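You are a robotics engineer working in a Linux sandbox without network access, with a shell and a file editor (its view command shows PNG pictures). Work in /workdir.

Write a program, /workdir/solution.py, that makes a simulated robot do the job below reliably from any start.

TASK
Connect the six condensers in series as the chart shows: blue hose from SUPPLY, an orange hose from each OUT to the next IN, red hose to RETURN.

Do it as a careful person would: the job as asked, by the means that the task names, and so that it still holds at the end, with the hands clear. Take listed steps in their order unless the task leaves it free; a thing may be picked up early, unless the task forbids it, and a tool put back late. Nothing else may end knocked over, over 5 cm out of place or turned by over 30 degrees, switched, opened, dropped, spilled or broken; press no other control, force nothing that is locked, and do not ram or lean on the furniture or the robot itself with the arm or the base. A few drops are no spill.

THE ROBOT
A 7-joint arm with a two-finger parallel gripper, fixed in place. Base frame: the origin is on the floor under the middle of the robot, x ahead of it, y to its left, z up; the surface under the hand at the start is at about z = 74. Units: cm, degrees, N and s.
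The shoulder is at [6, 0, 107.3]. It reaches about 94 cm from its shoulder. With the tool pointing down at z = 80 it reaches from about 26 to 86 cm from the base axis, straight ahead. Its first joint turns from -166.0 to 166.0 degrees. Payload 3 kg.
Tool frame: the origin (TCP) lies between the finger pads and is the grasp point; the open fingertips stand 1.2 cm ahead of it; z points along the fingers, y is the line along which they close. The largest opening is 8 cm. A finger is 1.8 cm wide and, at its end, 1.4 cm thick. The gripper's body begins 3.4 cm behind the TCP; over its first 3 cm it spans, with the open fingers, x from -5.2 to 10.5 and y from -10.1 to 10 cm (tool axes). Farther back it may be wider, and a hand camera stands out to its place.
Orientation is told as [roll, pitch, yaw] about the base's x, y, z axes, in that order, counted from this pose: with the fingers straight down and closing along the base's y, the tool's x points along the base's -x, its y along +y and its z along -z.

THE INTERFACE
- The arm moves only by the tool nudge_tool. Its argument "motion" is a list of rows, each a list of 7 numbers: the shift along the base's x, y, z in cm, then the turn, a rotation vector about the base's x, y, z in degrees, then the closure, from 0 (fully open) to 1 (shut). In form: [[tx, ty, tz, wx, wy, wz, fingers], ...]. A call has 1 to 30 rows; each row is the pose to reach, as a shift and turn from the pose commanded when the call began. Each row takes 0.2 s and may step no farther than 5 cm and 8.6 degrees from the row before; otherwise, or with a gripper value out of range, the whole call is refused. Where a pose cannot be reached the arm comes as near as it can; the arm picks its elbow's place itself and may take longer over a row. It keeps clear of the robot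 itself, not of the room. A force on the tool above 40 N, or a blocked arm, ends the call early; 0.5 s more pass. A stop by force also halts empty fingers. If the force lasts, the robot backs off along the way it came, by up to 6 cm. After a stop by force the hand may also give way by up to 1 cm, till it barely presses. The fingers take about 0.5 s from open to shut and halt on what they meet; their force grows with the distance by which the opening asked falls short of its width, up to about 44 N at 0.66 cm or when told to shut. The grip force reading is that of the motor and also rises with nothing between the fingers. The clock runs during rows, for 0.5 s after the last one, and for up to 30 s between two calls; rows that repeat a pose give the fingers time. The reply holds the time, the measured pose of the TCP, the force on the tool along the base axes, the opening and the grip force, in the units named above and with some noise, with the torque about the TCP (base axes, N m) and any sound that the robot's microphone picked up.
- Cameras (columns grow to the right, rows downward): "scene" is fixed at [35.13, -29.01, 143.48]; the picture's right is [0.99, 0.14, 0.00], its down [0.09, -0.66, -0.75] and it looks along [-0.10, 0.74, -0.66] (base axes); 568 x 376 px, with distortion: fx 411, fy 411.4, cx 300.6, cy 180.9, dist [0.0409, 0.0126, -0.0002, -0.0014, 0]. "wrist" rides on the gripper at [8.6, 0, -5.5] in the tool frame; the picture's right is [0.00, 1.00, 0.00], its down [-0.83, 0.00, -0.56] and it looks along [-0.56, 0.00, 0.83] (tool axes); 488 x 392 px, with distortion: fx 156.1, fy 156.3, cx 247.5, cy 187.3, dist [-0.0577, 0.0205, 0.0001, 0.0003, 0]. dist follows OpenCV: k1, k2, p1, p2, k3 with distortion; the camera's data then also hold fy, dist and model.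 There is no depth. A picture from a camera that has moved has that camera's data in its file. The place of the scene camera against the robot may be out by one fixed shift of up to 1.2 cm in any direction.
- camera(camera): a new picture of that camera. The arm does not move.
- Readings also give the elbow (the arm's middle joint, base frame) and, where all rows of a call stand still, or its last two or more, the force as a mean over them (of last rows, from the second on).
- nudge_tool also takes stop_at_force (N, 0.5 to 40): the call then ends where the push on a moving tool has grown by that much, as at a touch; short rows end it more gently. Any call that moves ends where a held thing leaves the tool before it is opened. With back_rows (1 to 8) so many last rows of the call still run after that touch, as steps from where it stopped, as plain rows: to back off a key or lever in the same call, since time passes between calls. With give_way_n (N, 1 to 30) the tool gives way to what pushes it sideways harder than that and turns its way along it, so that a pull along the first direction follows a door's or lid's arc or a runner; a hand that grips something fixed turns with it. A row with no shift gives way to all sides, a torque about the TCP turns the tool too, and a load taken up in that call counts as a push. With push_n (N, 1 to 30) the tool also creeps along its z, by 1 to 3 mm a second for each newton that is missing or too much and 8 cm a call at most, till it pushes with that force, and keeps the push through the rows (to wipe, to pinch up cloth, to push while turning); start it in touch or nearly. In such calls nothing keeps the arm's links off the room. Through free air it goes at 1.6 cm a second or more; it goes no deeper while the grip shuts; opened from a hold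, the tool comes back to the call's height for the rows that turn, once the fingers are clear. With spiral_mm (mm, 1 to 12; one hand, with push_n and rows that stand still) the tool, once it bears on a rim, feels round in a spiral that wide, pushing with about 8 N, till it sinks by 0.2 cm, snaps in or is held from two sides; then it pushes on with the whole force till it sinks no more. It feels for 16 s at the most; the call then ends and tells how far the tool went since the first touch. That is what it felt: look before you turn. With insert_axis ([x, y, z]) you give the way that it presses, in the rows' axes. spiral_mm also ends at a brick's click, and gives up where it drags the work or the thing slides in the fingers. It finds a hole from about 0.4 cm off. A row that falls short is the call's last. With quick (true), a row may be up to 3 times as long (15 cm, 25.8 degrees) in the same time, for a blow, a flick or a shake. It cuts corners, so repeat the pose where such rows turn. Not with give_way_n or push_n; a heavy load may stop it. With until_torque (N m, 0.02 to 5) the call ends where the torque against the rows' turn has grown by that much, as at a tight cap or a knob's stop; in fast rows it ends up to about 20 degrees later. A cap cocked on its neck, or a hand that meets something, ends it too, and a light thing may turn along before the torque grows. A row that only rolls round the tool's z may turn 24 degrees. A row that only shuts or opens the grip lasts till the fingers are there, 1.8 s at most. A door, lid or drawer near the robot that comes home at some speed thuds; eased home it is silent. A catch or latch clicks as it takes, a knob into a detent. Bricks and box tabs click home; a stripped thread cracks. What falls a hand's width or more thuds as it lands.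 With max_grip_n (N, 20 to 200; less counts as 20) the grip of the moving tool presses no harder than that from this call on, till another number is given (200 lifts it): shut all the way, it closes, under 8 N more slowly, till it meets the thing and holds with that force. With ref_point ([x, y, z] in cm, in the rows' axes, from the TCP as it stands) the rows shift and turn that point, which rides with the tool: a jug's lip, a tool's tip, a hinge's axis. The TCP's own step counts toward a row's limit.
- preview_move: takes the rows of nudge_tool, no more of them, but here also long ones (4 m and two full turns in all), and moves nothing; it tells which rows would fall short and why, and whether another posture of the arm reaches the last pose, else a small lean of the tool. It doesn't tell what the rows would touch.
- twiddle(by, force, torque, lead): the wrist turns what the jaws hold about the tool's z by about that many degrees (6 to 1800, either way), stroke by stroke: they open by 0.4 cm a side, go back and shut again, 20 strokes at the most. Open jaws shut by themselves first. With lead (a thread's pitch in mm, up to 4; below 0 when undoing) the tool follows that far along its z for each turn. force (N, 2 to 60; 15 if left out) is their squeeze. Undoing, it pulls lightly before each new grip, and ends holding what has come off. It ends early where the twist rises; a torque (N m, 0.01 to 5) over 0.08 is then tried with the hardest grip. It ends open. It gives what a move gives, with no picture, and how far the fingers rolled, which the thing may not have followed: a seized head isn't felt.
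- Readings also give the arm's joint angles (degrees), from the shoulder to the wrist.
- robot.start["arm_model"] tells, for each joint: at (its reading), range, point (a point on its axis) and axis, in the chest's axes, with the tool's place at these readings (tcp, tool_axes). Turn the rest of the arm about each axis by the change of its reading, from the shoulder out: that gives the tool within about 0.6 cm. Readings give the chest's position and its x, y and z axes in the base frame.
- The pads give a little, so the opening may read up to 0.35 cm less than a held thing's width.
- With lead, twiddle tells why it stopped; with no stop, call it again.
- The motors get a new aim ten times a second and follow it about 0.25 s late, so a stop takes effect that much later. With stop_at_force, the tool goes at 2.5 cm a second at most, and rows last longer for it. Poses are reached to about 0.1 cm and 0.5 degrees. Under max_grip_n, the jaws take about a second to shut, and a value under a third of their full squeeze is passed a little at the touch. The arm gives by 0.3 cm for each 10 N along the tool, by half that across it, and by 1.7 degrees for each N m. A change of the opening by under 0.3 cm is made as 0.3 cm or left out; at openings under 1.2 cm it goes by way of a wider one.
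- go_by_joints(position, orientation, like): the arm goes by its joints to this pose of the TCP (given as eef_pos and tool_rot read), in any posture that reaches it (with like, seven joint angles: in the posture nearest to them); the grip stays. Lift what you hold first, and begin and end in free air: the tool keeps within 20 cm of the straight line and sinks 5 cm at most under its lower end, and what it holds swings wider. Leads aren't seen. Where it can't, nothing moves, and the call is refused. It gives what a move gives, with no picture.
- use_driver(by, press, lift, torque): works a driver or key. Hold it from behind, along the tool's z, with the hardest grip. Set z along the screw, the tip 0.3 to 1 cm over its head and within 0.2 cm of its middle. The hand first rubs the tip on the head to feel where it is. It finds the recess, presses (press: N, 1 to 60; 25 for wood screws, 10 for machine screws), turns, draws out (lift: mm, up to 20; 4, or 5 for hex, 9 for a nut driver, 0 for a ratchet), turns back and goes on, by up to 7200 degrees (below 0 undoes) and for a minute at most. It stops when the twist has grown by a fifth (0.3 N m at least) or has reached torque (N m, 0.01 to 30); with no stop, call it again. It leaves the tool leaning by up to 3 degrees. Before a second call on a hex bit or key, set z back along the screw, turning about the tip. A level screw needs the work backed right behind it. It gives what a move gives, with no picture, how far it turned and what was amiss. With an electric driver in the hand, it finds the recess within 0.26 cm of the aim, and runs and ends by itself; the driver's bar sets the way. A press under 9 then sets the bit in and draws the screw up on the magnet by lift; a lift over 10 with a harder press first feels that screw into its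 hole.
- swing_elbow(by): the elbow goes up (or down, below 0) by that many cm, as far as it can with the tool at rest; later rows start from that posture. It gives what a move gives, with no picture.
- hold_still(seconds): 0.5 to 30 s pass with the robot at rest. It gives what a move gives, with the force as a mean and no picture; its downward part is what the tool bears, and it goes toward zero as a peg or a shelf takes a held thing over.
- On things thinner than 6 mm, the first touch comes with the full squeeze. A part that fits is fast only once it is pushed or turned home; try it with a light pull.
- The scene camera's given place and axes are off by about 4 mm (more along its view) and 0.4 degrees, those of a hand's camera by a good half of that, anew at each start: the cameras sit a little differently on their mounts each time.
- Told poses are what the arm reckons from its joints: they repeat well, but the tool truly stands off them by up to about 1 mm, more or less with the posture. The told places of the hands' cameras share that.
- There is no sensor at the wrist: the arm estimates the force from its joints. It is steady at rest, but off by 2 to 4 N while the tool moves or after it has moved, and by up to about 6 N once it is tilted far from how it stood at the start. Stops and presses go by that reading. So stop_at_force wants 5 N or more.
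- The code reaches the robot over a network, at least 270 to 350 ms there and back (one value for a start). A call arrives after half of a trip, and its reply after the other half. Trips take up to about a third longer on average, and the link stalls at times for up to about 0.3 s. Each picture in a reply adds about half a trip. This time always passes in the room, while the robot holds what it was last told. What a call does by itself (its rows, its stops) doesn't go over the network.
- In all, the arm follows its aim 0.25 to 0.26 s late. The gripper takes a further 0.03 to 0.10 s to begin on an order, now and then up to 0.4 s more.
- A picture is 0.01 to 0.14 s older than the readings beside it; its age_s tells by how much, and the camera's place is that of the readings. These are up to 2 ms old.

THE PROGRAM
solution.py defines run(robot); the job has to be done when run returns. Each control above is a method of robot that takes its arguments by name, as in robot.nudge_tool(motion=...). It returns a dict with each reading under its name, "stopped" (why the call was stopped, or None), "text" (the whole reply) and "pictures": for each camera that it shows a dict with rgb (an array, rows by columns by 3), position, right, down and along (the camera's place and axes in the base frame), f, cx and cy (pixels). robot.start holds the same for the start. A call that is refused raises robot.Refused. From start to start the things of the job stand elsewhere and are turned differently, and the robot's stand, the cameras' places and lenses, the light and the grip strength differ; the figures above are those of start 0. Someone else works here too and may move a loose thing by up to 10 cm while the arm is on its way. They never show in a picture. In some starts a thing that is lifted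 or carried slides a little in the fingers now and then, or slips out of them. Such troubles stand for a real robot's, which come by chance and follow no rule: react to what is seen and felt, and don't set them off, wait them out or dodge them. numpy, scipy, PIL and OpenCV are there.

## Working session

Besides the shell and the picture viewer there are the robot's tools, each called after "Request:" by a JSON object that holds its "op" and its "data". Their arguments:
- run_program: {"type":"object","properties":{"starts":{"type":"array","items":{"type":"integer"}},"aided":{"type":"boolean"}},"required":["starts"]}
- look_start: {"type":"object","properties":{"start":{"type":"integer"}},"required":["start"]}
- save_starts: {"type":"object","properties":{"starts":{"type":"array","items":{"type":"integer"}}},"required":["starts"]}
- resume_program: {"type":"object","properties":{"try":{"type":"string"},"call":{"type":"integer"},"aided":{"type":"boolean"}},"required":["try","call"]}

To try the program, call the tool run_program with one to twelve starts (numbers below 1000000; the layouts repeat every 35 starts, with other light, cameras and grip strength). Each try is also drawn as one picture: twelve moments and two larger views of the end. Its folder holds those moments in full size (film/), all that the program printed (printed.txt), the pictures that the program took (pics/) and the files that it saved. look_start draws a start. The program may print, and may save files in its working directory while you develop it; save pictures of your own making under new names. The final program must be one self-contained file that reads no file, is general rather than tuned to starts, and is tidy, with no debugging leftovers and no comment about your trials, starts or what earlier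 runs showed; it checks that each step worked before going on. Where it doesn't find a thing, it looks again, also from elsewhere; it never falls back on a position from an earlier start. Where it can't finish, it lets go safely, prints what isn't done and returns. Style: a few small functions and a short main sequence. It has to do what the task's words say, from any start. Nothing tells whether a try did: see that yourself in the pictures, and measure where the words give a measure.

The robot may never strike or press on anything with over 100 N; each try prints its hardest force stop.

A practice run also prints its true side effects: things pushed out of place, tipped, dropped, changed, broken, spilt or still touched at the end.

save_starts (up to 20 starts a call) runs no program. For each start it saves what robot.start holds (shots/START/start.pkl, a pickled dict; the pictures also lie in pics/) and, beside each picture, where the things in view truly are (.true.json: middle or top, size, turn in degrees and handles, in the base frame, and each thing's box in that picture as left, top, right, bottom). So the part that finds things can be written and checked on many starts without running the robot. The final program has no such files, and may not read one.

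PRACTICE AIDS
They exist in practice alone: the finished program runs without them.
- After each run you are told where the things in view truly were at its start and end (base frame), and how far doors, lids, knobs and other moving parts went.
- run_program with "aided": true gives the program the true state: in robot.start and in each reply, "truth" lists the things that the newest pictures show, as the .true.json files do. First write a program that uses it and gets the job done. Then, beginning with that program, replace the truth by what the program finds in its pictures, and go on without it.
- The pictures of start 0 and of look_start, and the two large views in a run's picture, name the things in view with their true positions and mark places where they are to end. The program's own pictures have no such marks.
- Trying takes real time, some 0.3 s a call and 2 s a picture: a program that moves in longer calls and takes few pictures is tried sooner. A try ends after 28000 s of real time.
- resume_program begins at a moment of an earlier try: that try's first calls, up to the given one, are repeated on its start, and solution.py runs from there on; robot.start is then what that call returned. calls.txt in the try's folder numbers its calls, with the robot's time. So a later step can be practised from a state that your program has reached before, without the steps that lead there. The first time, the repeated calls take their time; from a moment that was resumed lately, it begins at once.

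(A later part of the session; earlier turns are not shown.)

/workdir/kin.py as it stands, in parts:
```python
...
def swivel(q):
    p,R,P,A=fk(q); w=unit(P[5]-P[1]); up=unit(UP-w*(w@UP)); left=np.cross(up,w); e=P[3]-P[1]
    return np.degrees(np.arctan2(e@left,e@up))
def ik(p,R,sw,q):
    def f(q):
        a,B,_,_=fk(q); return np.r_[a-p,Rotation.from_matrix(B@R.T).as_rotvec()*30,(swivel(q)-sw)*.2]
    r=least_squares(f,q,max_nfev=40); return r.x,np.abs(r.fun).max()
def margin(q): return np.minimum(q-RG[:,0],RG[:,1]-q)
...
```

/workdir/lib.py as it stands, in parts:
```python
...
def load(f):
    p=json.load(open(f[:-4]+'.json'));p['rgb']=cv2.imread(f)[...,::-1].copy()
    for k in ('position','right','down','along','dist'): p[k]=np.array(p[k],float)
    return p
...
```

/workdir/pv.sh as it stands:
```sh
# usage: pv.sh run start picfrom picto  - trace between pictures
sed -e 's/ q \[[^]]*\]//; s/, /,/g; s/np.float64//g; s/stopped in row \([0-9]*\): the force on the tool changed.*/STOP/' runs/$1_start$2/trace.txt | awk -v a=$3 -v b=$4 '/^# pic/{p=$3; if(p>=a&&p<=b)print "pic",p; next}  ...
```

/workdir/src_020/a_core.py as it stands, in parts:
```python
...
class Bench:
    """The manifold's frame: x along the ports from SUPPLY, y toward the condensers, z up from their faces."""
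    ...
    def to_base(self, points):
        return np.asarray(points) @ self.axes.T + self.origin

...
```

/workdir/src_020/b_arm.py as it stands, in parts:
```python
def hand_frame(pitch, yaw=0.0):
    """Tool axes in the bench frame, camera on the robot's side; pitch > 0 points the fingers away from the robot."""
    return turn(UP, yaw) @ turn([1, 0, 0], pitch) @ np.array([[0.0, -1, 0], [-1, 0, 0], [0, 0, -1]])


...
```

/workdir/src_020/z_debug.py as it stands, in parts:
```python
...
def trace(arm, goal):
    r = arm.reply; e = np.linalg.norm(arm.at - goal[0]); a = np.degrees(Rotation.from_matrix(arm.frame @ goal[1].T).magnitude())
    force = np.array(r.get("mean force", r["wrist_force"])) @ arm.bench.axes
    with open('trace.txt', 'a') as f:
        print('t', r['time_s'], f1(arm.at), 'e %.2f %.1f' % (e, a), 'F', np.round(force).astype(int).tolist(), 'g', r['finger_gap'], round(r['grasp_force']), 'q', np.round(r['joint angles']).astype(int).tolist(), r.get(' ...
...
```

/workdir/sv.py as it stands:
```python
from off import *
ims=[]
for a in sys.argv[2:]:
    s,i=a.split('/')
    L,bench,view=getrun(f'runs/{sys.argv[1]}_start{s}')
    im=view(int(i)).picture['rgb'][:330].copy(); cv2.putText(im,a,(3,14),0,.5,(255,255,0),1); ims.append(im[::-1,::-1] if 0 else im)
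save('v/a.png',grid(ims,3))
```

```bash
cd /workdir && SKIP='^t \|^# found\|^pic' W=260 sh pv.sh 020 0 34 90; python sv.py 020 0/31 0/36 0/38 0/44 0/50 0/56 0/68 0/74 0/80
```

```text
# pair [55.7,-21.4,-4.2] [51.7,-19.7,-4.2] -0.16
# pair [44.1,-22.5,-4.1] [42.0,-23.0,-4.1] -0.22
# pair [26.7,-10.5,-4.1] [22.3,-11.3,-4.1] -0.38
# pair [5.4,-7.4,-3.4] [9.6,-8.1,-3.6] -0.79
# pair [-4.6,-10.9,-4.1] [-9.0,-10.3,-4.1] -1.85
# pair [32.9,-29.2,-4.8] [34.5,-26.8,-4.2] -0.09
# choices [(14.36,False,[56.0,-21.0,-4.0]),(12.71,True,[56.0,-21.0,-4.0]),(13.12,True,[52.0,-20.0,-4.0]),(15.58,False,[44.0,-23.0,-4.0]),(11.93,False,[27.0,-10.0,-4.0]),(9.28,False,[5.0,-7.0,-3.0]),(7.74,True,[10.0,-8.0,-4.0]),(11.13,False,[-5.0,-11.0,-4.0])]
# grasp 0.47 [9.74,-7.74,-3.03] [-0.07,-0.02,-1.0] [0.05,0.56,-0.82] 2.6 False
# close [9.64,-8.1,-3.64] [-0.19,-0.8,-0.56] -> [9.64,-8.08,-3.67] [-0.23,-0.88,-0.41] [9.69,-7.97,-3.74] 0.86
# pair [55.7,-21.4,-4.2] [51.7,-19.7,-4.2] -0.16
# pair [44.1,-22.6,-4.1] [42.0,-23.1,-4.1] -0.22
# pair [22.3,-11.3,-4.1] [26.7,-10.5,-4.1] -0.38
# pair [-4.6,-11.0,-4.0] [-9.0,-10.3,-4.1] -0.56
# pair [11.5,-7.6,-3.6] [9.6,-8.9,-3.7] -0.93
# pair [32.9,-29.2,-4.7] [34.5,-26.8,-4.2] -0.08
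# choices [(14.26,False,[56.0,-21.0,-4.0]),(12.64,True,[56.0,-21.0,-4.0]),(13.05,True,[52.0,-20.0,-4.0]),(15.59,False,[44.0,-23.0,-4.0]),(11.81,False,[22.0,-11.0,-4.0]),(10.85,False,[-5.0,-11.0,-4.0]),(12.45,False,[12.0,-8.0,-4.0])]
# free place [0.43,5.85,0.49,-8.94,0.0]
# drag 2.13 [12.25,-4.58,-1.78] 0.0 [12.6,-13.76,-1.29]
# pair [55.7,-21.4,-4.2] [51.6,-19.7,-4.2] -0.16
# pair [44.0,-22.6,-4.1] [42.0,-23.0,-4.1] -0.23
# pair [26.7,-10.5,-4.1] [22.3,-11.3,-4.1] -0.33
# pair [-4.8,-11.1,-4.0] [-9.0,-10.3,-4.3] -0.6
# pair [32.9,-29.2,-4.8] [34.5,-26.8,-4.1] -0.09
# choices [(14.39,False,[56.0,-21.0,-4.0]),(12.73,True,[56.0,-21.0,-4.0]),(13.18,True,[52.0,-20.0,-4.0]),(15.45,False,[44.0,-23.0,-4.0]),(11.98,False,[27.0,-10.0,-4.0]),(12.98,False,[-5.0,-11.0,-4.0]),(10.11,False,[9.0,-6.0,-4.0]),(12.77,False,[6.0,-5.0,-3.0])
# free place [0.6,46.81,-0.03,-10.31,0.0]
# drag 0.8 [9.03,-6.19,-3.7] 0.75 [9.18,-16.9,-3.04]
# touch -0.03
# pair [8.9,-16.6,-3.9] [-4.6,-10.8,-4.6] -0.38
# pair [4.0,-15.7,-4.8] [-4.2,-10.0,-2.8] -0.39
# pair [3.4,-11.4,-1.7] [2.7,-8.4,-3.8] -0.45
# pair [22.4,-11.2,-4.2] [23.0,-9.7,-3.2] -0.5
# pair [4.4,-12.1,-1.2] [-3.2,-12.9,-2.0] -0.57
# pair [-4.8,-11.6,-3.1] [-5.2,-9.3,-3.3] -0.64
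# pair [-5.4,-7.9,-4.1] [-7.2,-11.6,-3.8] -1.02
# pair [-17.8,-18.7,-3.9] [-13.1,-20.3,-2.0] -2.23
# short would fall short: row 1 (row 1: joint 6,7 at its end (1 is at the shoulder); short by 41.8 cm and 40.0 degrees; another posture of the arm reaches th
# choices [(13.27,False,[9.0,-17.0,-4.0]),(15.87,False,[4.0,-16.0,-5.0]),(12.07,False,[3.0,-11.0,-2.0]),(13.45,False,[22.0,-11.0,-4.0]),(11.94,False,[4.0,-12.0,-1.0]),(13.65,False,[-5.0,-12.0,-3.0]),(13.29,False,[-5.0,-8.0,-4.0]),(13.91,False,[-18.0,-19.0,-4.0
# free place [1.12,-9.38,6.21,-9.06,0.0]
# drag 0.97 [-3.21,-12.94,-2.04] 0.57 [3.0,-22.0,-2.04]
# pair [-6.1,-7.4,-4.1] [5.8,-13.7,-0.5] -0.32
# pair [-4.5,-11.1,-4.4] [9.6,-16.0,-3.1] -0.43
# pair [4.5,-16.4,-4.0] [8.6,-16.7,-3.8] -0.43
# pair [-8.7,-10.7,-4.5] [-5.2,-8.7,-3.5] -0.44
# pair [2.5,-8.6,-3.8] [0.6,-9.4,-3.2] -0.47
# pair [-5.9,-9.9,-3.6] [5.1,-5.9,-3.0] -0.6
# pair [-4.4,-11.4,-2.8] [0.9,-6.8,-4.4] -0.76
# pair [-16.1,-19.2,-3.3] [-19.1,-18.3,-4.5] -1.76
# pair [-3.6,-12.8,-1.9] [-4.9,-9.7,-4.5] -2.28
# short would fall short: row 1 (row 1: joint 6,7 at its end (1 is at the shoulder); short by 30.4 cm and 100.0 degrees; another posture of the arm reaches t
# choices [(14.7,False,[-6.0,-7.0,-4.0]),(11.64,False,[-4.0,-11.0,-4.0]),(10.35,False,[4.0,-16.0,-4.0]),(16.09,False,[-9.0,-11.0,-4.0]),(14.83,False,[2.0,-9.0,-4.0]),(12.63,False,[-6.0,-10.0,-4.0]),(11.01,False,[-4.0,-11.0,-3.0]),(14.27,False,[-16.0,-19.0,-3.0
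# free place [1.03,1.48,7.54,-5.56,0.0]
# short would fall short: row 1,2 (row 1: joint 6,7 at its end (1 is at the shoulder); short by 31.2 cm and 16.0 degrees; another posture of the arm reaches
# free place [1.03,1.48,7.54,-5.56,0.0]
# short would fall short: row 1,2 (row 1: joint 6,7 at its end (1 is at the shoulder); short by 30.1 cm and 10.0 degrees; another posture of the arm reaches
# free place [1.14,9.12,9.38,-3.32,0.0]
# short would fall short: row 1,2 (row 1: joint 6,7 at its end (1 is at the shoulder); short by 28.4 cm and 23.0 degrees; another posture of the arm reaches
# free place [1.14,9.12,9.38,-3.32,0.0]
# short would fall short: row 1,2 (row 1: joint 6,7 at its end (1 is at the shoulder); short by 27.1 cm and 121.0 degrees; another posture of the arm reache
# free place [1.03,1.48,7.54,-5.56,0.0]
# short would fall short: row 1,2 (row 1: joint 6,7 at its end (1 is at the shoulder); short by 26.5 cm and 8.0 degrees; another posture of the arm reaches 
# free place [1.03,1.48,7.54,-5.56,0.0]
# short would fall short: row 1,2 (row 1: joint 6,7 at its end (1 is at the shoulder); short by 26.7 cm and 50.0 degrees; another posture of the arm reaches
# pair [51.4,-19.8,-3.8] [55.6,-21.4,-4.1] -0.09
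# pair [44.1,-22.5,-4.2] [41.8,-23.2,-2.9] -0.2
# pair [56.3,-20.4,-2.8] [58.3,-17.9,-4.1] -0.3
# pair [12.3,-10.2,-2.1] [10.4,-8.0,-2.9] -0.45
# pair [-2.3,-11.8,-2.7] [-4.2,-11.2,-3.4] -0.52
# pair [-0.5,-13.1,-2.6] [1.1,-13.1,-1.5] -0.63
# choices [(18.81,False,[51.0,-20.0,-4.0]),(16.09,False,[44.0,-23.0,-4.0]),(15.12,False,[56.0,-20.0,-3.0]),(14.2,False,[12.0,-10.0,-2.0]),(11.66,False,[-2.0,-12.0,-3.0]),(12.27,False,[-1.0,-13.0,-3.0]),(17.21,False,[42.0,-23.0,-4.0]),(18.96,False,[6.0,-17.0,-4
# free place [0.64,5.54,2.68,-8.77,0.0]
# short would fall short: row 1,2 (row 1: joint 6,7 at its end (1 is at the shoulder); short by 43.4 cm and 26.0 degrees; another posture of the arm reaches
# free place [0.56,-19.61,0.79,-10.17,0.0]
# short would fall short: row 1,2 (row 1: joint 6,7 at its end (1 is at the shoulder); short by 27.6 cm and 12.0 degrees; another posture of the arm reaches
# free place [0.64,5.54,2.68,-8.77,0.0]
# short would fall short: row 1,2 (row 1: joint 6,7 at its end (1 is at the shoulder); short by 23.9 cm and 7.0 degrees; another posture of the arm reaches 
# free place [0.64,5.54,2.68,-8.77,0.0]
# short would fall short: row 1,2 (row 1: joint 6,7 at its end (1 is at the shoulder); short by 45.2 cm and 102.0 degrees; another posture of the arm reache
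# free place [0.64,5.54,2.68,-8.77,0.0]
# short would fall short: row 1,2 (row 1: joint 6,7 at its end (1 is at the shoulder); short by 45.8 cm and 92.0 degrees; another posture of the arm reaches
# free place [0.64,5.54,2.68,-8.77,0.0]
# short would fall short: row 1,2 (row 1: joint 6,7 at its end (1 is at the shoulder); short by 40.6 cm and 54.0 degrees; another posture of the arm reaches
# pair [51.6,-19.6,-4.1] [54.1,-21.9,-2.4] -0.1
# pair [44.1,-22.5,-4.3] [42.0,-23.0,-4.3] -0.22
# pair [5.3,-16.5,-4.4] [7.6,-17.1,-3.1] -0.24
# pair [9.5,-9.8,-3.0] [10.7,-8.3,-2.8] -0.4
# pair [12.9,-10.5,-1.8] [9.8,-7.6,-3.3] -0.41
# pair [9.5,-16.5,-4.3] [11.0,-17.1,-3.4] -0.72
# pair [34.4,-26.8,-4.3] [35.0,-26.8,-2.6] -0.21
# short would fall short: row 1 (row 1: joint 6,7 at its end (1 is at the shoulder); short by 20.9 cm and 76.0 degrees; another posture of the arm reaches th
# choices [(14.65,False,[52.0,-20.0,-4.0]),(16.29,False,[44.0,-22.0,-4.0]),(16.93,False,[5.0,-17.0,-4.0]),(19.46,False,[9.0,-10.0,-3.0]),(16.14,False,[13.0,-11.0,-2.0]),(15.08,False,[9.0,-17.0,-4.0]),(17.31,False,[56.0,-21.0,-4.0]),(17.07,False,[42.0,-23.0,-3.
# free place [0.66,31.73,-4.64,-0.15,0.0]
# short would fall short: row 1,2 (row 1: joint 6,7 at its end (1 is at the shoulder); short by 21.0 cm and 62.0 degrees; another posture of the arm reaches
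# free place [0.66,31.73,-4.64,-0.15,0.0]
# short would fall short: row 1,2 (row 1: joint 6,7 at its end (1 is at the shoulder); short by 19.7 cm and 39.0 degrees; another posture of the arm reaches
# free place [1.0,39.85,-3.61,-2.36,0.0]
# short would fall short: row 1,2 (row 1: joint 6,7 at its end (1 is at the shoulder); short by 18.3 cm and 38.0 degrees; another posture of the arm reaches
# free place [0.66,31.73,-4.64,-0.15,0.0]
# short would fall short: row 1,2 (row 1: joint 6,7 at its end (1 is at the shoulder); short by 21.9 cm and 47.0 degrees; another posture of the arm reaches
# free place [1.0,39.85,-3.61,-2.36,0.0]
# drag 1.96 [54.3,-12.1,-3.87] 0.0 [45.29,-14.59,-3.28]
# touch 0.11
# pair [47.6,-22.3,-4.2] [54.2,-20.2,-4.3] -0.2
# pair [44.1,-22.5,-4.2] [42.0,-23.0,-4.2] -0.22
# pair [4.6,-16.4,-4.6] [9.5,-16.3,-2.8] -0.7
# pair [34.4,-26.8,-4.2] [31.9,-28.8,-5.1] -0.11
# short would fall short: row 1 (row 1: joint 6,7 at its end (1 is at the shoulder); short by 16.6 cm and 54.0 degrees; another posture of the arm reaches th
# short would fall short: row 1 (row 1: joint 6,7 at its end (1 is at the shoulder); short by 19.6 cm and 54.0 degrees; another posture of the arm reaches th
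# short would fall short: row 1 (row 1: joint 6,7 at its end (1 is at the shoulder); short by 32.9 cm and 51.0 degrees; another posture of the arm reaches th
# choices [(14.0,False,[48.0,-22.0,-4.0]),(15.53,False,[44.0,-23.0,-4.0]),(13.04,False,[5.0,-16.0,-5.0]),(24.19,False,[9.0,-17.0,-4.0]),(15.05,False,[13.0,-10.0,-2.0]),(21.96,False,[-2.0,-12.0,-3.0]),(11.05,False,[26.0,-10.0,-5.0])]
# free place [1.52,26.34,-9.16,-12.43,0.0]
# short would fall short: row 1 (row 1: joint 6,7 at its end (1 is at the shoulder); short by 2.5 cm and 3.0 degrees; another posture of the arm reaches the 
# pair [47.6,-22.3,-4.2] [54.3,-20.3,-4.3] -0.2
# pair [44.1,-22.5,-4.2] [42.0,-23.0,-4.2] -0.23
# pair [14.8,-11.3,-0.8] [12.3,-9.6,-2.2] -0.24
# pair [10.5,-8.0,-3.0] [9.3,-7.4,-3.6] -0.53
# pair [8.5,-17.1,-2.6] [10.6,-9.8,-3.0] -0.56
# pair [5.6,-16.6,-4.2] [10.0,-17.7,-1.9] -0.67
# pair [8.9,-16.4,-4.1] [10.8,-16.9,-3.6] -0.8
# short would fall short: row 1 (row 1: joint 6,7 at its end (1 is at the shoulder); short by 16.9 cm and 55.0 degrees; another posture of the arm reaches th
# short would fall short: row 1 (row 1: joint 6,7 at its end (1 is at the shoulder); short by 20.5 cm and 55.0 degrees; another posture of the arm reaches th
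# choices [(14.1,False,[48.0,-22.0,-4.0]),(15.61,False,[44.0,-23.0,-4.0]),(14.14,False,[15.0,-11.0,-1.0]),(13.71,False,[10.0,-8.0,-3.0]),(15.21,False,[8.0,-17.0,-3.0]),(17.96,False,[6.0,-17.0,-4.0]),(15.4,False,[9.0,-16.0,-4.0]),(11.4,False,[26.0,-10.0,-4.0])]
# free place [0.53,-20.63,2.03,-6.22,0.0]
# short would fall short: row 1,2 (row 1: joint 6,7 at its end (1 is at the shoulder); short by 14.5 cm and 21.0 degrees; another posture of the arm reaches
# free place [0.53,-20.63,2.03,-6.22,0.0]
# drag 2.27 [28.48,-7.82,0.05] 0.0 [31.25,-14.91,0.05]
# pair [47.6,-22.3,-4.3] [53.2,-20.6,-2.6] -0.2
# pair [54.2,-20.2,-4.3] [47.2,-22.4,-3.0] -0.2
# pair [44.1,-22.5,-4.3] [42.0,-23.0,-4.3] -0.21
# pair [10.0,-13.8,-2.4] [12.3,-8.9,-2.0] -0.23
# pair [14.2,-10.9,-1.0] [10.2,-7.9,-3.1] -0.33
# pair [11.2,-17.1,-2.5] [9.2,-7.4,-3.6] -0.45
# pair [12.3,-11.0,-0.8] [11.5,-10.3,-1.7] -0.53
# pair [8.8,-16.5,-4.0] [13.8,-17.8,-1.4] -0.66
# pair [25.5,-9.3,-5.5] [27.8,-11.3,-3.9] -1.62
# pair [33.7,-26.5,-4.8] [35.2,-26.4,-2.4] -0.27
# short would fall short: row 1 (row 1: joint 6,7 at its end (1 is at the shoulder); short by 17.0 cm and 51.0 degrees; another posture of the arm reaches th
# choices [(14.5,False,[48.0,-22.0,-4.0]),(15.15,False,[54.0,-20.0,-4.0]),(15.52,False,[44.0,-23.0,-4.0]),(14.44,False,[10.0,-14.0,-2.0]),(14.99,False,[14.0,-11.0,-1.0]),(15.03,False,[11.0,-17.0,-3.0]),(15.36,False,[12.0,-11.0,-1.0]),(10.61,False,[9.0,-16.0,-4
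# free place [0.77,-45.0,-0.31,-4.19,0.0]
# short would fall short: row 1,2 (row 1: joint 6,7 at its end (1 is at the shoulder); short by 28.3 cm and 68.0 degrees; another posture of the arm reaches
# free place [1.0,8.78,0.24,-7.51,0.0]
# short would fall short: row 1,2 (row 1: joint 6,7 at its end (1 is at the shoulder); short by 31.4 cm and 22.0 degrees; another posture of the arm reaches
# free place [1.0,8.78,0.24,-7.51,0.0]
# short would fall short: row 1,2 (row 1: joint 6,7 at its end (1 is at the shoulder); short by 27.5 cm and 26.0 degrees; another posture of the arm reaches
# free place [1.0,8.78,0.24,-7.51,0.0]
# short would fall short: row 1,2 (row 1: joint 6,7 at its end (1 is at the shoulder); short by 30.6 cm and 47.0 degrees; another posture of the arm reaches
# free place [1.0,8.78,0.24,-7.51,0.0]
# short would fall short: row 1,2 (row 1: joint 6,7 at its end (1 is at the shoulder); short by 27.2 cm and 60.0 degrees; another posture of the arm reaches
# free place [1.0,8.78,0.24,-7.51,0.0]
# short would fall short: row 1,2 (row 1: joint 6,7 at its end (1 is at the shoulder); short by 29.7 cm and 48.0 degrees; another posture of the arm reaches
```

View /workdir/v/a.png

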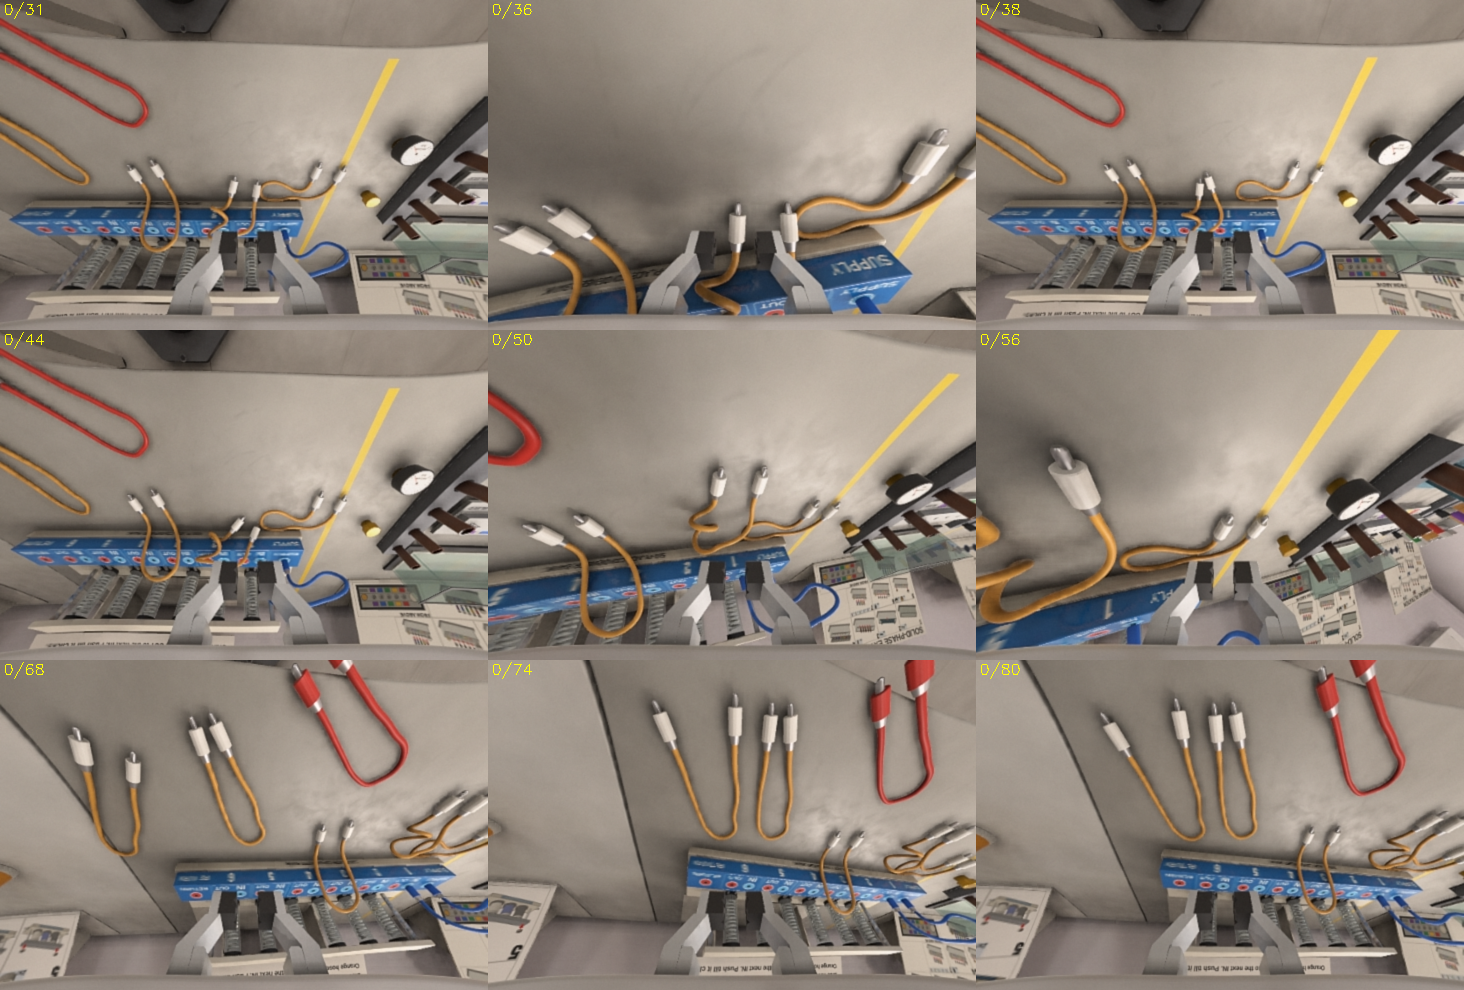

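```bash
cd /workdir && awk '/^# pic/{p=$3; next} p>=46&&p<=56 && /^t /' runs/020_start0/trace.txt | sed 's/, /,/g; s/stopped in row.*/STOP/' | cut -c1-130; grep -c "" /dev/null; for s in 0 1 4 8 9 10 11 12 13 18 20 22; do echo -n "$s: "; awk '/^t /{for(i=1;i<=NF;i++) if($i=="e" && ($(i+1)>1.5||$(i+2)>4) && $0!~/stopped/) n++} END{print n+0}' runs/020_start$s/trace.txt; done | tr '\n' ' '; python - <<'E'
import pickle
s=pickle.load(open('shots/0/start.pkl','rb'))
for j in s['arm_model']['joints'] if isinstance(s['arm_model'],dict) and 'joints' in s['arm_model'] else s['arm_model']: print(j)
E
```

```text
t 354.0 [43.05,-13.99,13.01] e 0.05 0.2 F [0,0,0] g 1.26 0 q [-51,80,97,140,-70,96,43]  
t 356.3 [54.94,-17.08,13.04] e 0.11 0.2 F [-2,-1,0] g 1.26 0 q [-80,80,97,151,-82,80,25]  
t 388.8 [8.86,-6.56,4.85] e 0.11 0.4 F [-3,-3,0] g 1.96 0 q [-66,-26,146,136,-5,7,86]  
t 390.8 [8.46,-7.62,-1.29] e 0.10 0.2 F [-3,-1,1] g 1.96 0 q [-69,-35,152,135,-2,0,86]  
t 392.2 [8.72,-6.84,-2.62] e 0.10 0.0 F [-2,-1,0] g 1.96 0 q [-72,-37,153,133,-1,-1,85]  
t 394.9 [8.86,-6.63,-3.03] e 0.53 0.0 F [-2,-1,0] g 1.96 0 q [-72,-38,154,133,-1,-2,85]  STOP
t 396.2 [8.88,-6.7,-2.93] e 0.04 0.0 F [-2,-1,0] g 1.96 0 q [-72,-38,154,133,-1,-2,85]  
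t 397.6 [8.89,-6.66,-2.92] e 0.05 0.2 F [-2,-1,0] g 1.2 17 q [-73,-38,154,133,-1,-1,84]  
t 401.2 [9.12,-16.98,-2.58] e 0.10 0.2 F [-2,-1,2] g 1.2 18 q [-80,-32,157,148,-36,-23,67]  
t 402.7 [9.17,-16.9,-2.96] e 0.31 0.1 F [-2,-2,2] g 1.2 18 q [-80,-32,157,148,-36,-23,67]  STOP
t 404.4 [9.17,-16.9,-2.96] e 0.00 0.1 F [-2,-2,2] g 2.18 0 q [-80,-32,157,148,-36,-23,67]  
t 407.3 [9.14,-16.82,5.27] e 0.25 1.1 F [-2,-1,0] g 2.18 0 q [-66,-23,136,141,-90,-19,118]  
t 408.4 [9.14,-16.82,5.28] e 16.35 32.8 F [-2,-1,0] g 1.28 0 q [-66,-23,136,141,-90,-19,118]  
t 409.4 [9.02,-16.82,5.24] e 16.27 32.8 F [-2,0,0] g 1.28 0 q [-63,-24,133,140,-90,-21,118]  
t 410.9 [9.06,-16.8,5.24] e 8.03 18.2 F [-3,0,0] g 1.28 0 q [-62,-24,132,140,-90,-21,118]  
t 412.4 [9.21,-16.85,5.37] e 12.74 32.5 F [-3,-1,0] g 1.28 0 q [-62,-24,132,140,-90,-22,119]  
t 414.0 [10.3,-16.95,5.55] e 22.00 17.7 F [-3,-1,1] g 1.28 0 q [-57,-27,125,141,-90,-25,119]  
t 415.6 [11.39,-16.86,5.64] e 32.58 31.6 F [-2,-1,0] g 1.28 0 q [-50,-33,116,141,-88,-33,119]  
t 418.7 [37.26,-17.03,9.9] e 18.01 7.5 F [-3,-1,1] g 1.28 0 q [-78,-19,109,142,-127,-33,119]  
t 453.8 [37.26,-17.09,10.12] e 40.89 18.1 F [-2,-2,1] g 2.58 0 q [-77,-18,107,143,-128,-32,120]  
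t 460.4 [-2.49,-13.36,-0.18] e 0.06 0.2 F [-2,-2,1] g 2.58 0 q [-84,-39,160,118,-90,-20,120]  
t 461.9 [-2.94,-13.16,-1.51] e 0.10 0.2 F [-3,-2,1] g 2.58 0 q [-80,-42,157,117,-87,-22,118]  
t 463.3 [-3.3,-12.89,-2.05] e 0.11 0.1 F [-3,-2,2] g 2.58 0 q [-80,-43,158,116,-86,-22,118]  
t 465.4 [-3.28,-12.9,-2.04] e 0.02 0.0 F [-3,-2,1] g 0.0 30 q [-80,-43,158,116,-86,-22,118]  
t 467.0 [-3.29,-12.89,-2.04] e 0.01 0.0 F [-3,-2,1] g 2.2 0 q [-80,-43,158,116,-86,-22,118]  
t 468.4 [-3.37,-13.06,0.08] e 5.88 1.1 F [-2,0,1] g 2.2 0 q [-80,-40,157,117,-88,-22,120]  
t 469.5 [-3.3,-13.09,0.61] e 12.54 37.7 F [-3,0,2] g 1.3 0 q [-85,-38,162,119,-87,-19,116]  
t 470.5 [-3.29,-13.09,0.54] e 12.61 37.6 F [-3,0,1] g 1.3 0 q [-85,-38,162,119,-87,-19,116]  
t 472.1 [-2.55,-13.51,1.22] e 15.56 25.6 F [-3,-1,0] g 1.3 0 q [-82,-36,160,120,-89,-20,119]  
t 473.6 [-1.45,-13.57,1.84] e 23.30 36.7 F [-3,-1,1] g 1.3 0 q [-81,-35,157,122,-89,-21,119]  
0
0: 56 1: 11 4: 2 8: 0 9: 0 10: 0 11: 4 12: 7 13: 0 18: 56 20: 0 22: 5 at
range
point
axis
slides
tcp
tool_axes
```

```bash
cd /workdir && for s in 18 1 12 22 11; do echo "== $s"; awk '/^# pic/{p=$3} /^t /{bad=0; for(i=1;i<=NF;i++) if($i=="e" && ($(i+1)>1.5||$(i+2)>4) && $0!~/stopped/) bad=1; if(bad&&!was&&n++<4){print "  prev",prev2; print "  prev",prev; print p,$0} was=bad; prev2=prev; prev=$0}' runs/020_start$s/trace.txt | sed 's/, /,/g; s/stopped in row.*/STOP/' | cut -c1-120; done; python - <<'E'
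import pickle,numpy as np
s=pickle.load(open('shots/0/start.pkl','rb'))
for k,v in s['arm_model'].items(): print(k,np.round(v,1).tolist() if k!='slides' else v)
E
cat kin.py | head -50
```

```text
== 18
  prev t 474.1 [51.54,-10.49,7.54] e 0.05 0.2 F [-3,1,-3] g 1.3 0 q [-32,47,40,107,-129,-9,75]  
  prev t 476.4 [60.57,-10.54,7.46] e 0.06 0.2 F [0,0,-1] g 1.3 0 q [-19,51,20,87,-130,-26,81]  
57 t 478.3 [58.16,-10.54,9.3] e 5.87 22.8 F [1,1,-3] g 1.3 0 q [-7,47,15,79,-158,-33,118]  
== 1
  prev t 684.2 [21.12,-23.4,10.03] e 0.05 0.1 F [-2,-2,-2] g 1.17 35 q [-20,24,67,138,3,68,35]  
  prev t 689.3 [9.51,-11.37,13.57] e 0.11 0.4 F [1,-3,-1] g 1.17 35 q [1,25,60,155,-4,-30,-30]  
80 t 691.1 [7.06,-8.3,9.44] e 9.60 0.2 F [1,-2,0] g 1.17 35 q [15,36,51,146,4,-33,-39]  
  prev t 705.9 [0.53,-0.81,1.73] e 0.71 0.3 F [-2,-2,4] g 1.16 35 q [36,52,35,123,2,-33,-38]  
  prev t 707.7 [0.54,-0.82,1.72] e 0.01 0.1 F [0,-3,1] g 1.96 0 q [36,52,35,123,2,-33,-38]  
81 t 709.3 [0.34,-0.52,1.75] e 0.47 44.7 F [0,-2,0] g 1.96 0 q [52,47,18,122,-3,-33,-16]  
  prev t 709.3 [0.34,-0.52,1.75] e 0.47 44.7 F [0,-2,0] g 1.96 0 q [52,47,18,122,-3,-33,-16]  
  prev t 710.7 [0.25,-0.57,1.76] e 0.10 0.2 F [-2,-4,0] g 1.21 17 q [52,47,18,122,-3,-33,-16]  
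81 t 711.8 [0.24,-0.56,1.77] e 0.19 6.5 F [-3,-6,-2] g 1.21 18 q [53,46,17,122,-1,-33,-16]  
  prev t 711.8 [0.24,-0.56,1.77] e 0.19 6.5 F [-3,-6,-2] g 1.21 18 q [53,46,17,122,-1,-33,-16]  
  prev t 713.6 [0.24,-0.56,1.77] e 0.00 0.1 F [-1,-3,-1] g 2.01 0 q [53,46,17,122,-1,-33,-16]  
81 t 715.0 [0.49,-0.26,1.88] e 0.73 45.8 F [0,-3,0] g 2.02 0 q [48,48,23,122,-1,-32,-23]  
== 12
  prev t 736.9 [15.26,-0.17,10.05] e 0.05 0.1 F [0,2,0] g 1.2 35 q [4,35,27,125,-36,-17,1]  
  prev t 739.2 [14.96,-14.26,13.57] e 0.07 0.5 F [1,2,1] g 1.2 35 q [21,11,13,156,-9,-31,-1]  
79 t 741.0 [14.86,-10.18,8.97] e 9.29 0.5 F [1,1,1] g 1.2 35 q [16,24,21,147,0,-33,-12]  
  prev t 769.6 [15.05,-0.25,1.72] e 0.74 0.4 F [-2,0,3] g 1.2 35 q [26,44,13,124,0,-33,-12]  
  prev t 771.5 [15.04,-0.27,1.73] e 0.02 0.1 F [0,1,1] g 2.0 0 q [26,44,13,124,0,-33,-12]  
80 t 772.6 [15.04,-0.27,1.73] e 0.35 35.0 F [0,1,1] g 2.0 0 q [26,44,13,124,0,-33,-12]  
  prev t 772.6 [15.04,-0.27,1.73] e 0.35 35.0 F [0,1,1] g 2.0 0 q [26,44,13,124,0,-33,-12]  
  prev t 774.1 [15.05,-0.29,1.75] e 0.03 0.3 F [0,2,1] g 1.22 19 q [26,45,13,124,0,-33,-12]  
80 t 776.8 [15.12,-0.44,1.77] e 0.39 17.3 F [2,4,0] g 1.22 19 q [9,49,29,124,0,-33,-30]  
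  prev t 778.3 [15.2,-0.48,1.81] e 0.10 0.3 F [3,3,0] g 2.58 0 q [9,49,29,124,0,-33,-30]  
  prev t 779.8 [15.2,-0.48,1.81] e 0.00 0.0 F [3,3,0] g 2.58 0 q [9,49,29,124,0,-33,-30]  
80 t 780.9 [15.08,-0.85,1.91] e 7.60 0.4 F [3,4,-1] g 2.58 0 q [7,49,32,125,3,-33,-33]  
== 22
  prev t 441.8 [19.07,-13.99,12.97] e 0.08 0.1 F [-2,2,1] g 1.26 0 q [152,-35,-121,113,-27,62,45]  
  prev t 444.1 [6.98,-17.07,12.98] e 0.07 0.1 F [0,2,0] g 1.26 0 q [160,-42,-114,114,-54,55,74]  
52 t 446.1 [1.5,-15.46,13.07] e 6.66 9.6 F [-1,1,-1] g 1.26 0 q [164,-79,-92,96,-77,88,79]  
  prev t 515.1 [18.98,-14.02,12.96] e 0.05 0.0 F [0,1,1] g 1.34 0 q [139,-75,-92,109,-65,88,66]  
  prev t 517.5 [6.99,-16.99,13.04] e 0.04 0.0 F [-1,2,2] g 1.34 0 q [152,-70,-94,112,-79,78,83]  
61 t 519.4 [1.4,-15.61,12.98] e 6.60 9.7 F [-2,1,0] g 1.34 0 q [164,-78,-92,96,-76,87,79]  
  prev t 648.1 [14.45,-0.99,7.05] e 0.20 0.2 F [2,1,3] g 2.38 0 q [157,-85,-96,81,-81,87,56]  
  prev t 650.3 [14.32,-0.63,14.86] e 0.23 0.2 F [-1,0,-1] g 2.41 0 q [158,-80,-92,79,-76,92,55]  
73 t 653.5 [3.32,-13.51,13.84] e 8.38 3.8 F [1,1,0] g 1.4 0 q [164,-81,-90,90,-73,92,73]  
  prev t 718.7 [18.97,-13.95,12.98] e 0.06 0.1 F [0,2,1] g 1.29 0 q [139,-73,-93,109,-64,87,66]  
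  prev t 721.7 [7.11,-16.97,13.01] e 0.12 0.2 F [0,1,0] g 1.29 0 q [152,-68,-96,112,-77,76,82]  
84 t 723.6 [1.43,-15.59,13.02] e 6.63 9.6 F [-1,2,-1] g 1.29 0 q [164,-81,-90,96,-79,89,79]  
== 11
  prev t 213.5 [16.34,-10.49,7.54] e 0.05 0.1 F [0,1,1] g 1.29 0 q [111,44,-54,133,-28,-28,61]  
  prev t 216.2 [9.39,-10.46,13.04] e 0.07 0.1 F [1,2,0] g 1.29 0 q [59,22,10,116,-13,34,30]  
26 t 227.3 [-7.7,-12.9,12.13] e 12.23 0.9 F [3,3,1] g 2.59 0 q [28,99,92,111,-147,107,119]  
  prev t 239.9 [-4.38,-3.57,1.21] e 0.09 0.2 F [1,0,3] g 0.0 14 q [29,98,81,93,-148,87,119]  
  prev t 241.5 [-4.35,-3.53,1.13] e 0.09 0.2 F [2,0,3] g 2.63 1 q [29,98,81,93,-148,87,119]  
27 t 242.8 [-4.95,-4.34,1.15] e 7.00 0.5 F [1,2,0] g 2.59 0 q [29,99,81,94,-149,88,119]  
at [90.1, 0.1, 1.8, 119.4, 0.0, 60.4, 91.8]
range [[-164.0, 164.0], [-99.0, 99.0], [-164.0, 164.0], [6.0, 174.0], [-164.0, 164.0], [-33.0, 179.0], [-209.0, 119.0]]
point [[6.0, 0.0, 0.0], [6.0, 0.0, 0.0], [6.0, 0.1, 31.6], [5.7, 8.3, 31.6], [4.5, 45.8, 19.8], [4.5, 45.8, 19.8], [4.2, 54.6, 9.1]]
axis [[0.0, 0.0, 1.0], [-1.0, -0.0, 0.0], [0.0, 0.0, 1.0], [-1.0, -0.0, 0.0], [-0.0, 0.9, -0.5], [-1.0, -0.0, 0.0], [-0.0, 0.0, -1.0]]
slides [False, False, False, False, False, False, False]
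tcp [4.2, 54.6, -0.9]
tool_axes [[-1.0, -0.0, 0.0], [-0.0, 1.0, 0.0], [-0.0, 0.0, -1.0]]
exec(open('src/a_core.py').read()); exec(open('src/b_arm.py').read())
import pickle
M=pickle.load(open('shots/0/start.pkl','rb'))['arm_model']
AX=np.array(M['axis']);PT=np.array(M['point'])+[0,0,107.3];Q0=np.array(M['at']);RG=np.array(M['range'])
def fk(q):
    R=np.eye(3);t=np.zeros(3);P=[];A=[]
    for i in range(7):
        P.append(R@PT[i]+t);A.append(R@AX[i])
        r=turn(AX[i],q[i]-Q0[i]); t=t+R@(PT[i]-r@PT[i]); R=R@r
    return R@(np.array(M['tcp'])+[0,0,107.3])+t,R@np.array(M['tool_axes']).T,np.array(P),np.array(A)
def swivel(q):
    p,R,P,A=fk(q); w=unit(P[5]-P[1]); up=unit(UP-w*(w@UP)); left=np.cross(up,w); e=P[3]-P[1]
    return np.degrees(np.arctan2(e@left,e@up))
def ik(p,R,sw,q):
    def f(q):
        a,B,_,_=fk(q); return np.r_[a-p,Rotation.from_matrix(B@R.T).as_rotvec()*30,(swivel(q)-sw)*.2]
    r=least_squares(f,q,max_nfev=40); return r.x,np.abs(r.fun).max()
def margin(q): return np.minimum(q-RG[:,0],RG[:,1]-q)
if __name__=='__main__':
  for name,b in (('0',Bench([16.25,64.8,78.8],-43.9)),('19',Bench([17,81.4,78.8],-44.9)),('12',Bench([46.5,51.9,78.8],-46.3)),('2',Bench([69.6,46,78.8],-91.6))):
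    for sw in (45,65):
      for u in (0,24,47.6):
        p=b.to_base([u,-12,10]); h=np.degrees(np.arctan2(p[1],p[0]-6))
        q=np.array([h+50,45,-60,120,45,60,h-b.yaw-90-30.]); s=''
        for pos,pitch in (([u,-15,-3.3],-38),([u,-12,10],0),([u,-8,11],18),([u,-4,11],35),([u,-1,11],52),([u,-1,1.5],52)):
            q,e=ik(b.to_base(pos),b.axes@hand_frame(pitch),sw,q)
            if pitch in(-38,52) and pos[2]<5: s+=f' {q.round().astype(int)} m{margin(q).min():.0f} ez{fk(q)[2][3][2]:.0f}'+(' X' if e>.05 else '')
        print(name,sw,u,s)
```

```bash
cd /workdir && cat > sw.py <<'E'
from kin import *
import re,sys,glob
for d in sorted(glob.glob(f'runs/{sys.argv[1]}_start*'),key=lambda d:int(d.split('start')[1])):
    L=pickle.load(open(d+'/log.pkl','rb')); b=Bench(L[-1]['origin'],L[-1]['yaw'])
    out=[];q=None;n=0;mm=99
    for l in open(d+'/trace.txt'):
        m=re.search(r' q (\[.*?\])',l)
        if m:
            q=np.array(eval(m[1]),float); n+=1; mm=min(mm,margin(q).min())
            if n%22==10: out.append('%d%s'%(swivel(q),'*' if mm<2 else '')); mm=99
    print(d.split('start')[1],np.round(b.to_base([24,0,0])[:2]),round(b.yaw),' '.join(out))
E
python sw.py 020; python sw.py 017
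```

```text
0 [34. 48.] -44 -81 -81* -77* -65 -75 13 16* 18* 21*
1 [45. 46.] -46 -71 -66 -68 -61* -53* -52 -66 -51 10* -28* -6* -49* -53* -59
4 [75.  1.] -89 41 26 27 51 -2* 36 51* 12* 3 42 6* 60 46* 51 51* 52
8 [79. 11.] -91 49 36 39 32 32 32 12 9 -25 -32 38* 39 32 45
9 [48. 56.] -43 -66 -65 -59 38 4 8 -73 -67 -38 -38 -47 -45 -48
10 [42. 60.] -45 -62 -65 -73 -57* -51 -45 -43 -24 -27* -26* -28* -36*
11 [48. 56.] -43 -66 -69 -56 -90* -68* -83 -68 -59 -53 -57 -66 -52 -61 -58 -41
12 [63. 35.] -46 37 17 -33 -61 -61 -23 -60 -58 -52 -69 -51* -11*
13 [43. 55.] -44 -66 -69 -65 -58 -69 -68 -63* -45 -40 -50 -64* -50 -48
18 [52. 46.] -43 -71 -73 -68 -47 -51 -45 -47 17* 18*
20 [53. 38.] -45 -73 -75 -51 -57 -53 -53 -47 -38 -25 -21 -28 -64*
22 [70. 21.] -90 52 40 35 56 42 18 -77* -75 -73* -82* -75* -74*
0 [34. 48.] -44 -81 -70 -64 -61* -78* -76 -71 -72 -67 -64 -81 -70 -72 -69* 32* 16* 6* 5* 23* 18* 2
1 [45. 46.] -46 -71 -67 -60 -52 -52 -54 -61 -48 -52 -67 -71 -61 -52 -40 -53 -45 -31 -51* -41 -29 -73 -70 -58
2 [69. 22.] -92 53 41 71 13 44 23 16 -2* 12* 13 12* 19* 17* 14* 15 12 16* 18* 9* 13* -2* -4 31 29
3 [44. 52.] -43 -68 -51 -57* -69 -46* -61 -55 -50 -60 -54 -61 -44 -40 -47 -50 -41 -36 -41 -35 -44 -25 -44 1
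4 [75.  1.] -89 43 34 20 39 18 42 49 37 28 35 -4 -32* -33 -33 -26 -35 -38 -36 -55 -38 -34 -38 -29
5 [68. 24.] -88 53 40 69 42 53 26 36 56 35 33 13 48 31 61 55 47 73 68 61 65
8 [79. 11.] -91 48 66 37 31 48 -23 35 34 29 16 18 30 1* 1 63 54 49 44 66 43 34
9 [48. 56.] -43 -66 -49 -44 -52 -53 -58 -54 -51 -35 -50 -47 -46 -52 -47 -41 -51 -58 -43 0 -8 42 10
12 [63. 35.] -46 38 18 33 27 49 45 46 53 34 44 41 35 35 25 21 19 14 30 22 28
13 [43. 55.] -44 -67 -64 -61 -59 -50 -44* -56 -49 -59 -53 -61 -50 -49 -51 -51 -45 -47 -49 -44 -46 -42 -46
19 [34. 64.] -45 -58 -67 -35* -51 -32 -27 -16* -22* 53* 35* 26 -8 -12 0 -55* -45 -72 -76 -73 -70 -72
21 [40. 58.] -43 -64 -62 -57 -56* -50 -46 -40* -41* -40 -70* -60 -55 -66 -42 -40* -34* -56 -47 -39 -35 -31 -36 -41
```

```bash
cd /workdir && cat > t18.py <<'E'
from kin import *
B=(('0',Bench([16.25,64.8,78.8],-43.9)),('19',Bench([17,81.4,78.8],-44.9)),('12',Bench([46.5,51.9,78.8],-46.3)),('20',Bench([36,55,78.8],-45)),('2',Bench([69.6,46,78.8],-91.6)),('8',Bench([79,35,78.8],-91)),('4',Bench([74.5,25,78.8],-89)))
for name,b in B:
  for side in (1,-1):
    s=''
    for u in (0,16,32,47.6):
        p=b.to_base([u,-14,16]); h=np.degrees(np.arctan2(p[1],p[0]-6))
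        q0=np.array([h+70*side,55,-75*side,125,60*side,70,h-b.yaw-90-42*side])
        q0,e=ik(p,b.axes@hand_frame(0),55*side,q0)
        s+=f' |u{u:.0f} b{h-b.yaw-90:.0f}'
        for path in ([([u,-18,-3.3],-45,0)],[([u,-14,12],25,0),([u,-10,7],48,0),([u,-1,1.5],52,0)],[([u,-14,12],25,20),([u,-10,7],48,40),([u,-1,1.5],52,40)]):
            q=q0; mm=99;q6=99
            for pos,pitch,yaw in path:
                q,e=ik(b.to_base(pos),b.axes@hand_frame(pitch,yaw),55*side,q); mm=min(mm,margin(q).min()); q6=min(q6,q[5])
            s+=f' {mm:3.0f}/{q6:2.0f}'
    print(name.rjust(2),'%+d'%side,s)
E
python t18.py
```

```text
 0 +1  |u0 b43  29/99 -10/-2 -10/35 |u16 b28  33/98 -13/12 -12/40 |u32 b8  34/89  -2/32   1/50 |u48 b-14  34/81   8/52  16/63
 0 -1  |u0 b43  28/74  -1/67  10/28 |u16 b28  32/76   2/60  -1/18 |u32 b8  34/83   5/47  -6/ 2 |u48 b-14  34/92  -2/26  16/-5
19 +1  |u0 b44  13/99  18/ 8  17/23 |u16 b33  23/99  12/ 1  12/40 |u32 b19  28/99  13/14  16/45 |u48 b2  29/96  10/32  30/54
19 -1  |u0 b44   7/99  11/59  18/18 |u16 b33  22/90   9/57  23/14 |u32 b19  27/89  12/49  22/ 4 |u48 b2  29/94  11/36  24/-3
12 +1  |u0 b11  29/99   9/24  23/49 |u16 b-7  29/92  13/40  34/59 |u32 b-24  26/88  21/52  31/67 |u48 b-37  20/91  28/58  24/73
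12 -1  |u0 b11  29/91  14/43  25/-0 |u16 b-7  29/97   9/27  30/-3 |u32 b-24  27/99  18/ 9  29/17 |u48 b-37  21/99  20/ 0  23/37
20 +1  |u0 b21  31/99   4/16   5/44 |u16 b2  32/91   6/35  21/54 |u32 b-17  31/85  14/51  29/64 |u48 b-33  27/82  24/61  31/72
20 -1  |u0 b21  30/84   8/54   7/ 9 |u16 b2  32/90   7/39  24/-3 |u32 b-17  31/97   4/20  29/ 3 |u48 b-33  28/99  25/ 3  30/24
 2 +1  |u0 b45  16/99  22/ 3  23/26 |u16 b33  26/99  23/ 1  19/40 |u32 b18  30/99   7/18  22/46 |u48 b0  31/92   8/36  28/55
 2 -1  |u0 b45  16/93   8/62  22/21 |u16 b33  25/85   7/59  16/16 |u32 b18  29/86  10/50  13/ 5 |u48 b0  31/92   8/36  26/-3
 8 +1  |u0 b32  10/99  17/ 3  23/36 |u16 b19  21/99  22/ 9  27/45 |u32 b4  24/99  18/25  30/53 |u48 b-11  23/99  20/38  29/60
 8 -1  |u0 b32   8/99  16/50  17/ 9 |u16 b19  21/99  18/44  20/ 3 |u32 b4  24/99  18/32  23/-1 |u48 b-11  23/99  20/18  27/ 8
 4 +1  |u0 b23  24/99  23/ 7  24/43 |u16 b8  26/99  14/23  29/51 |u32 b-8  26/96  16/39  32/59 |u48 b-23  23/93  23/49  28/67
 4 -1  |u0 b23  23/93  14/49  22/ 6 |u16 b8  26/96  16/38  23/-1 |u32 b-8  26/99  14/23  29/ 2 |u48 b-23  24/99  23/ 7  27/20
```

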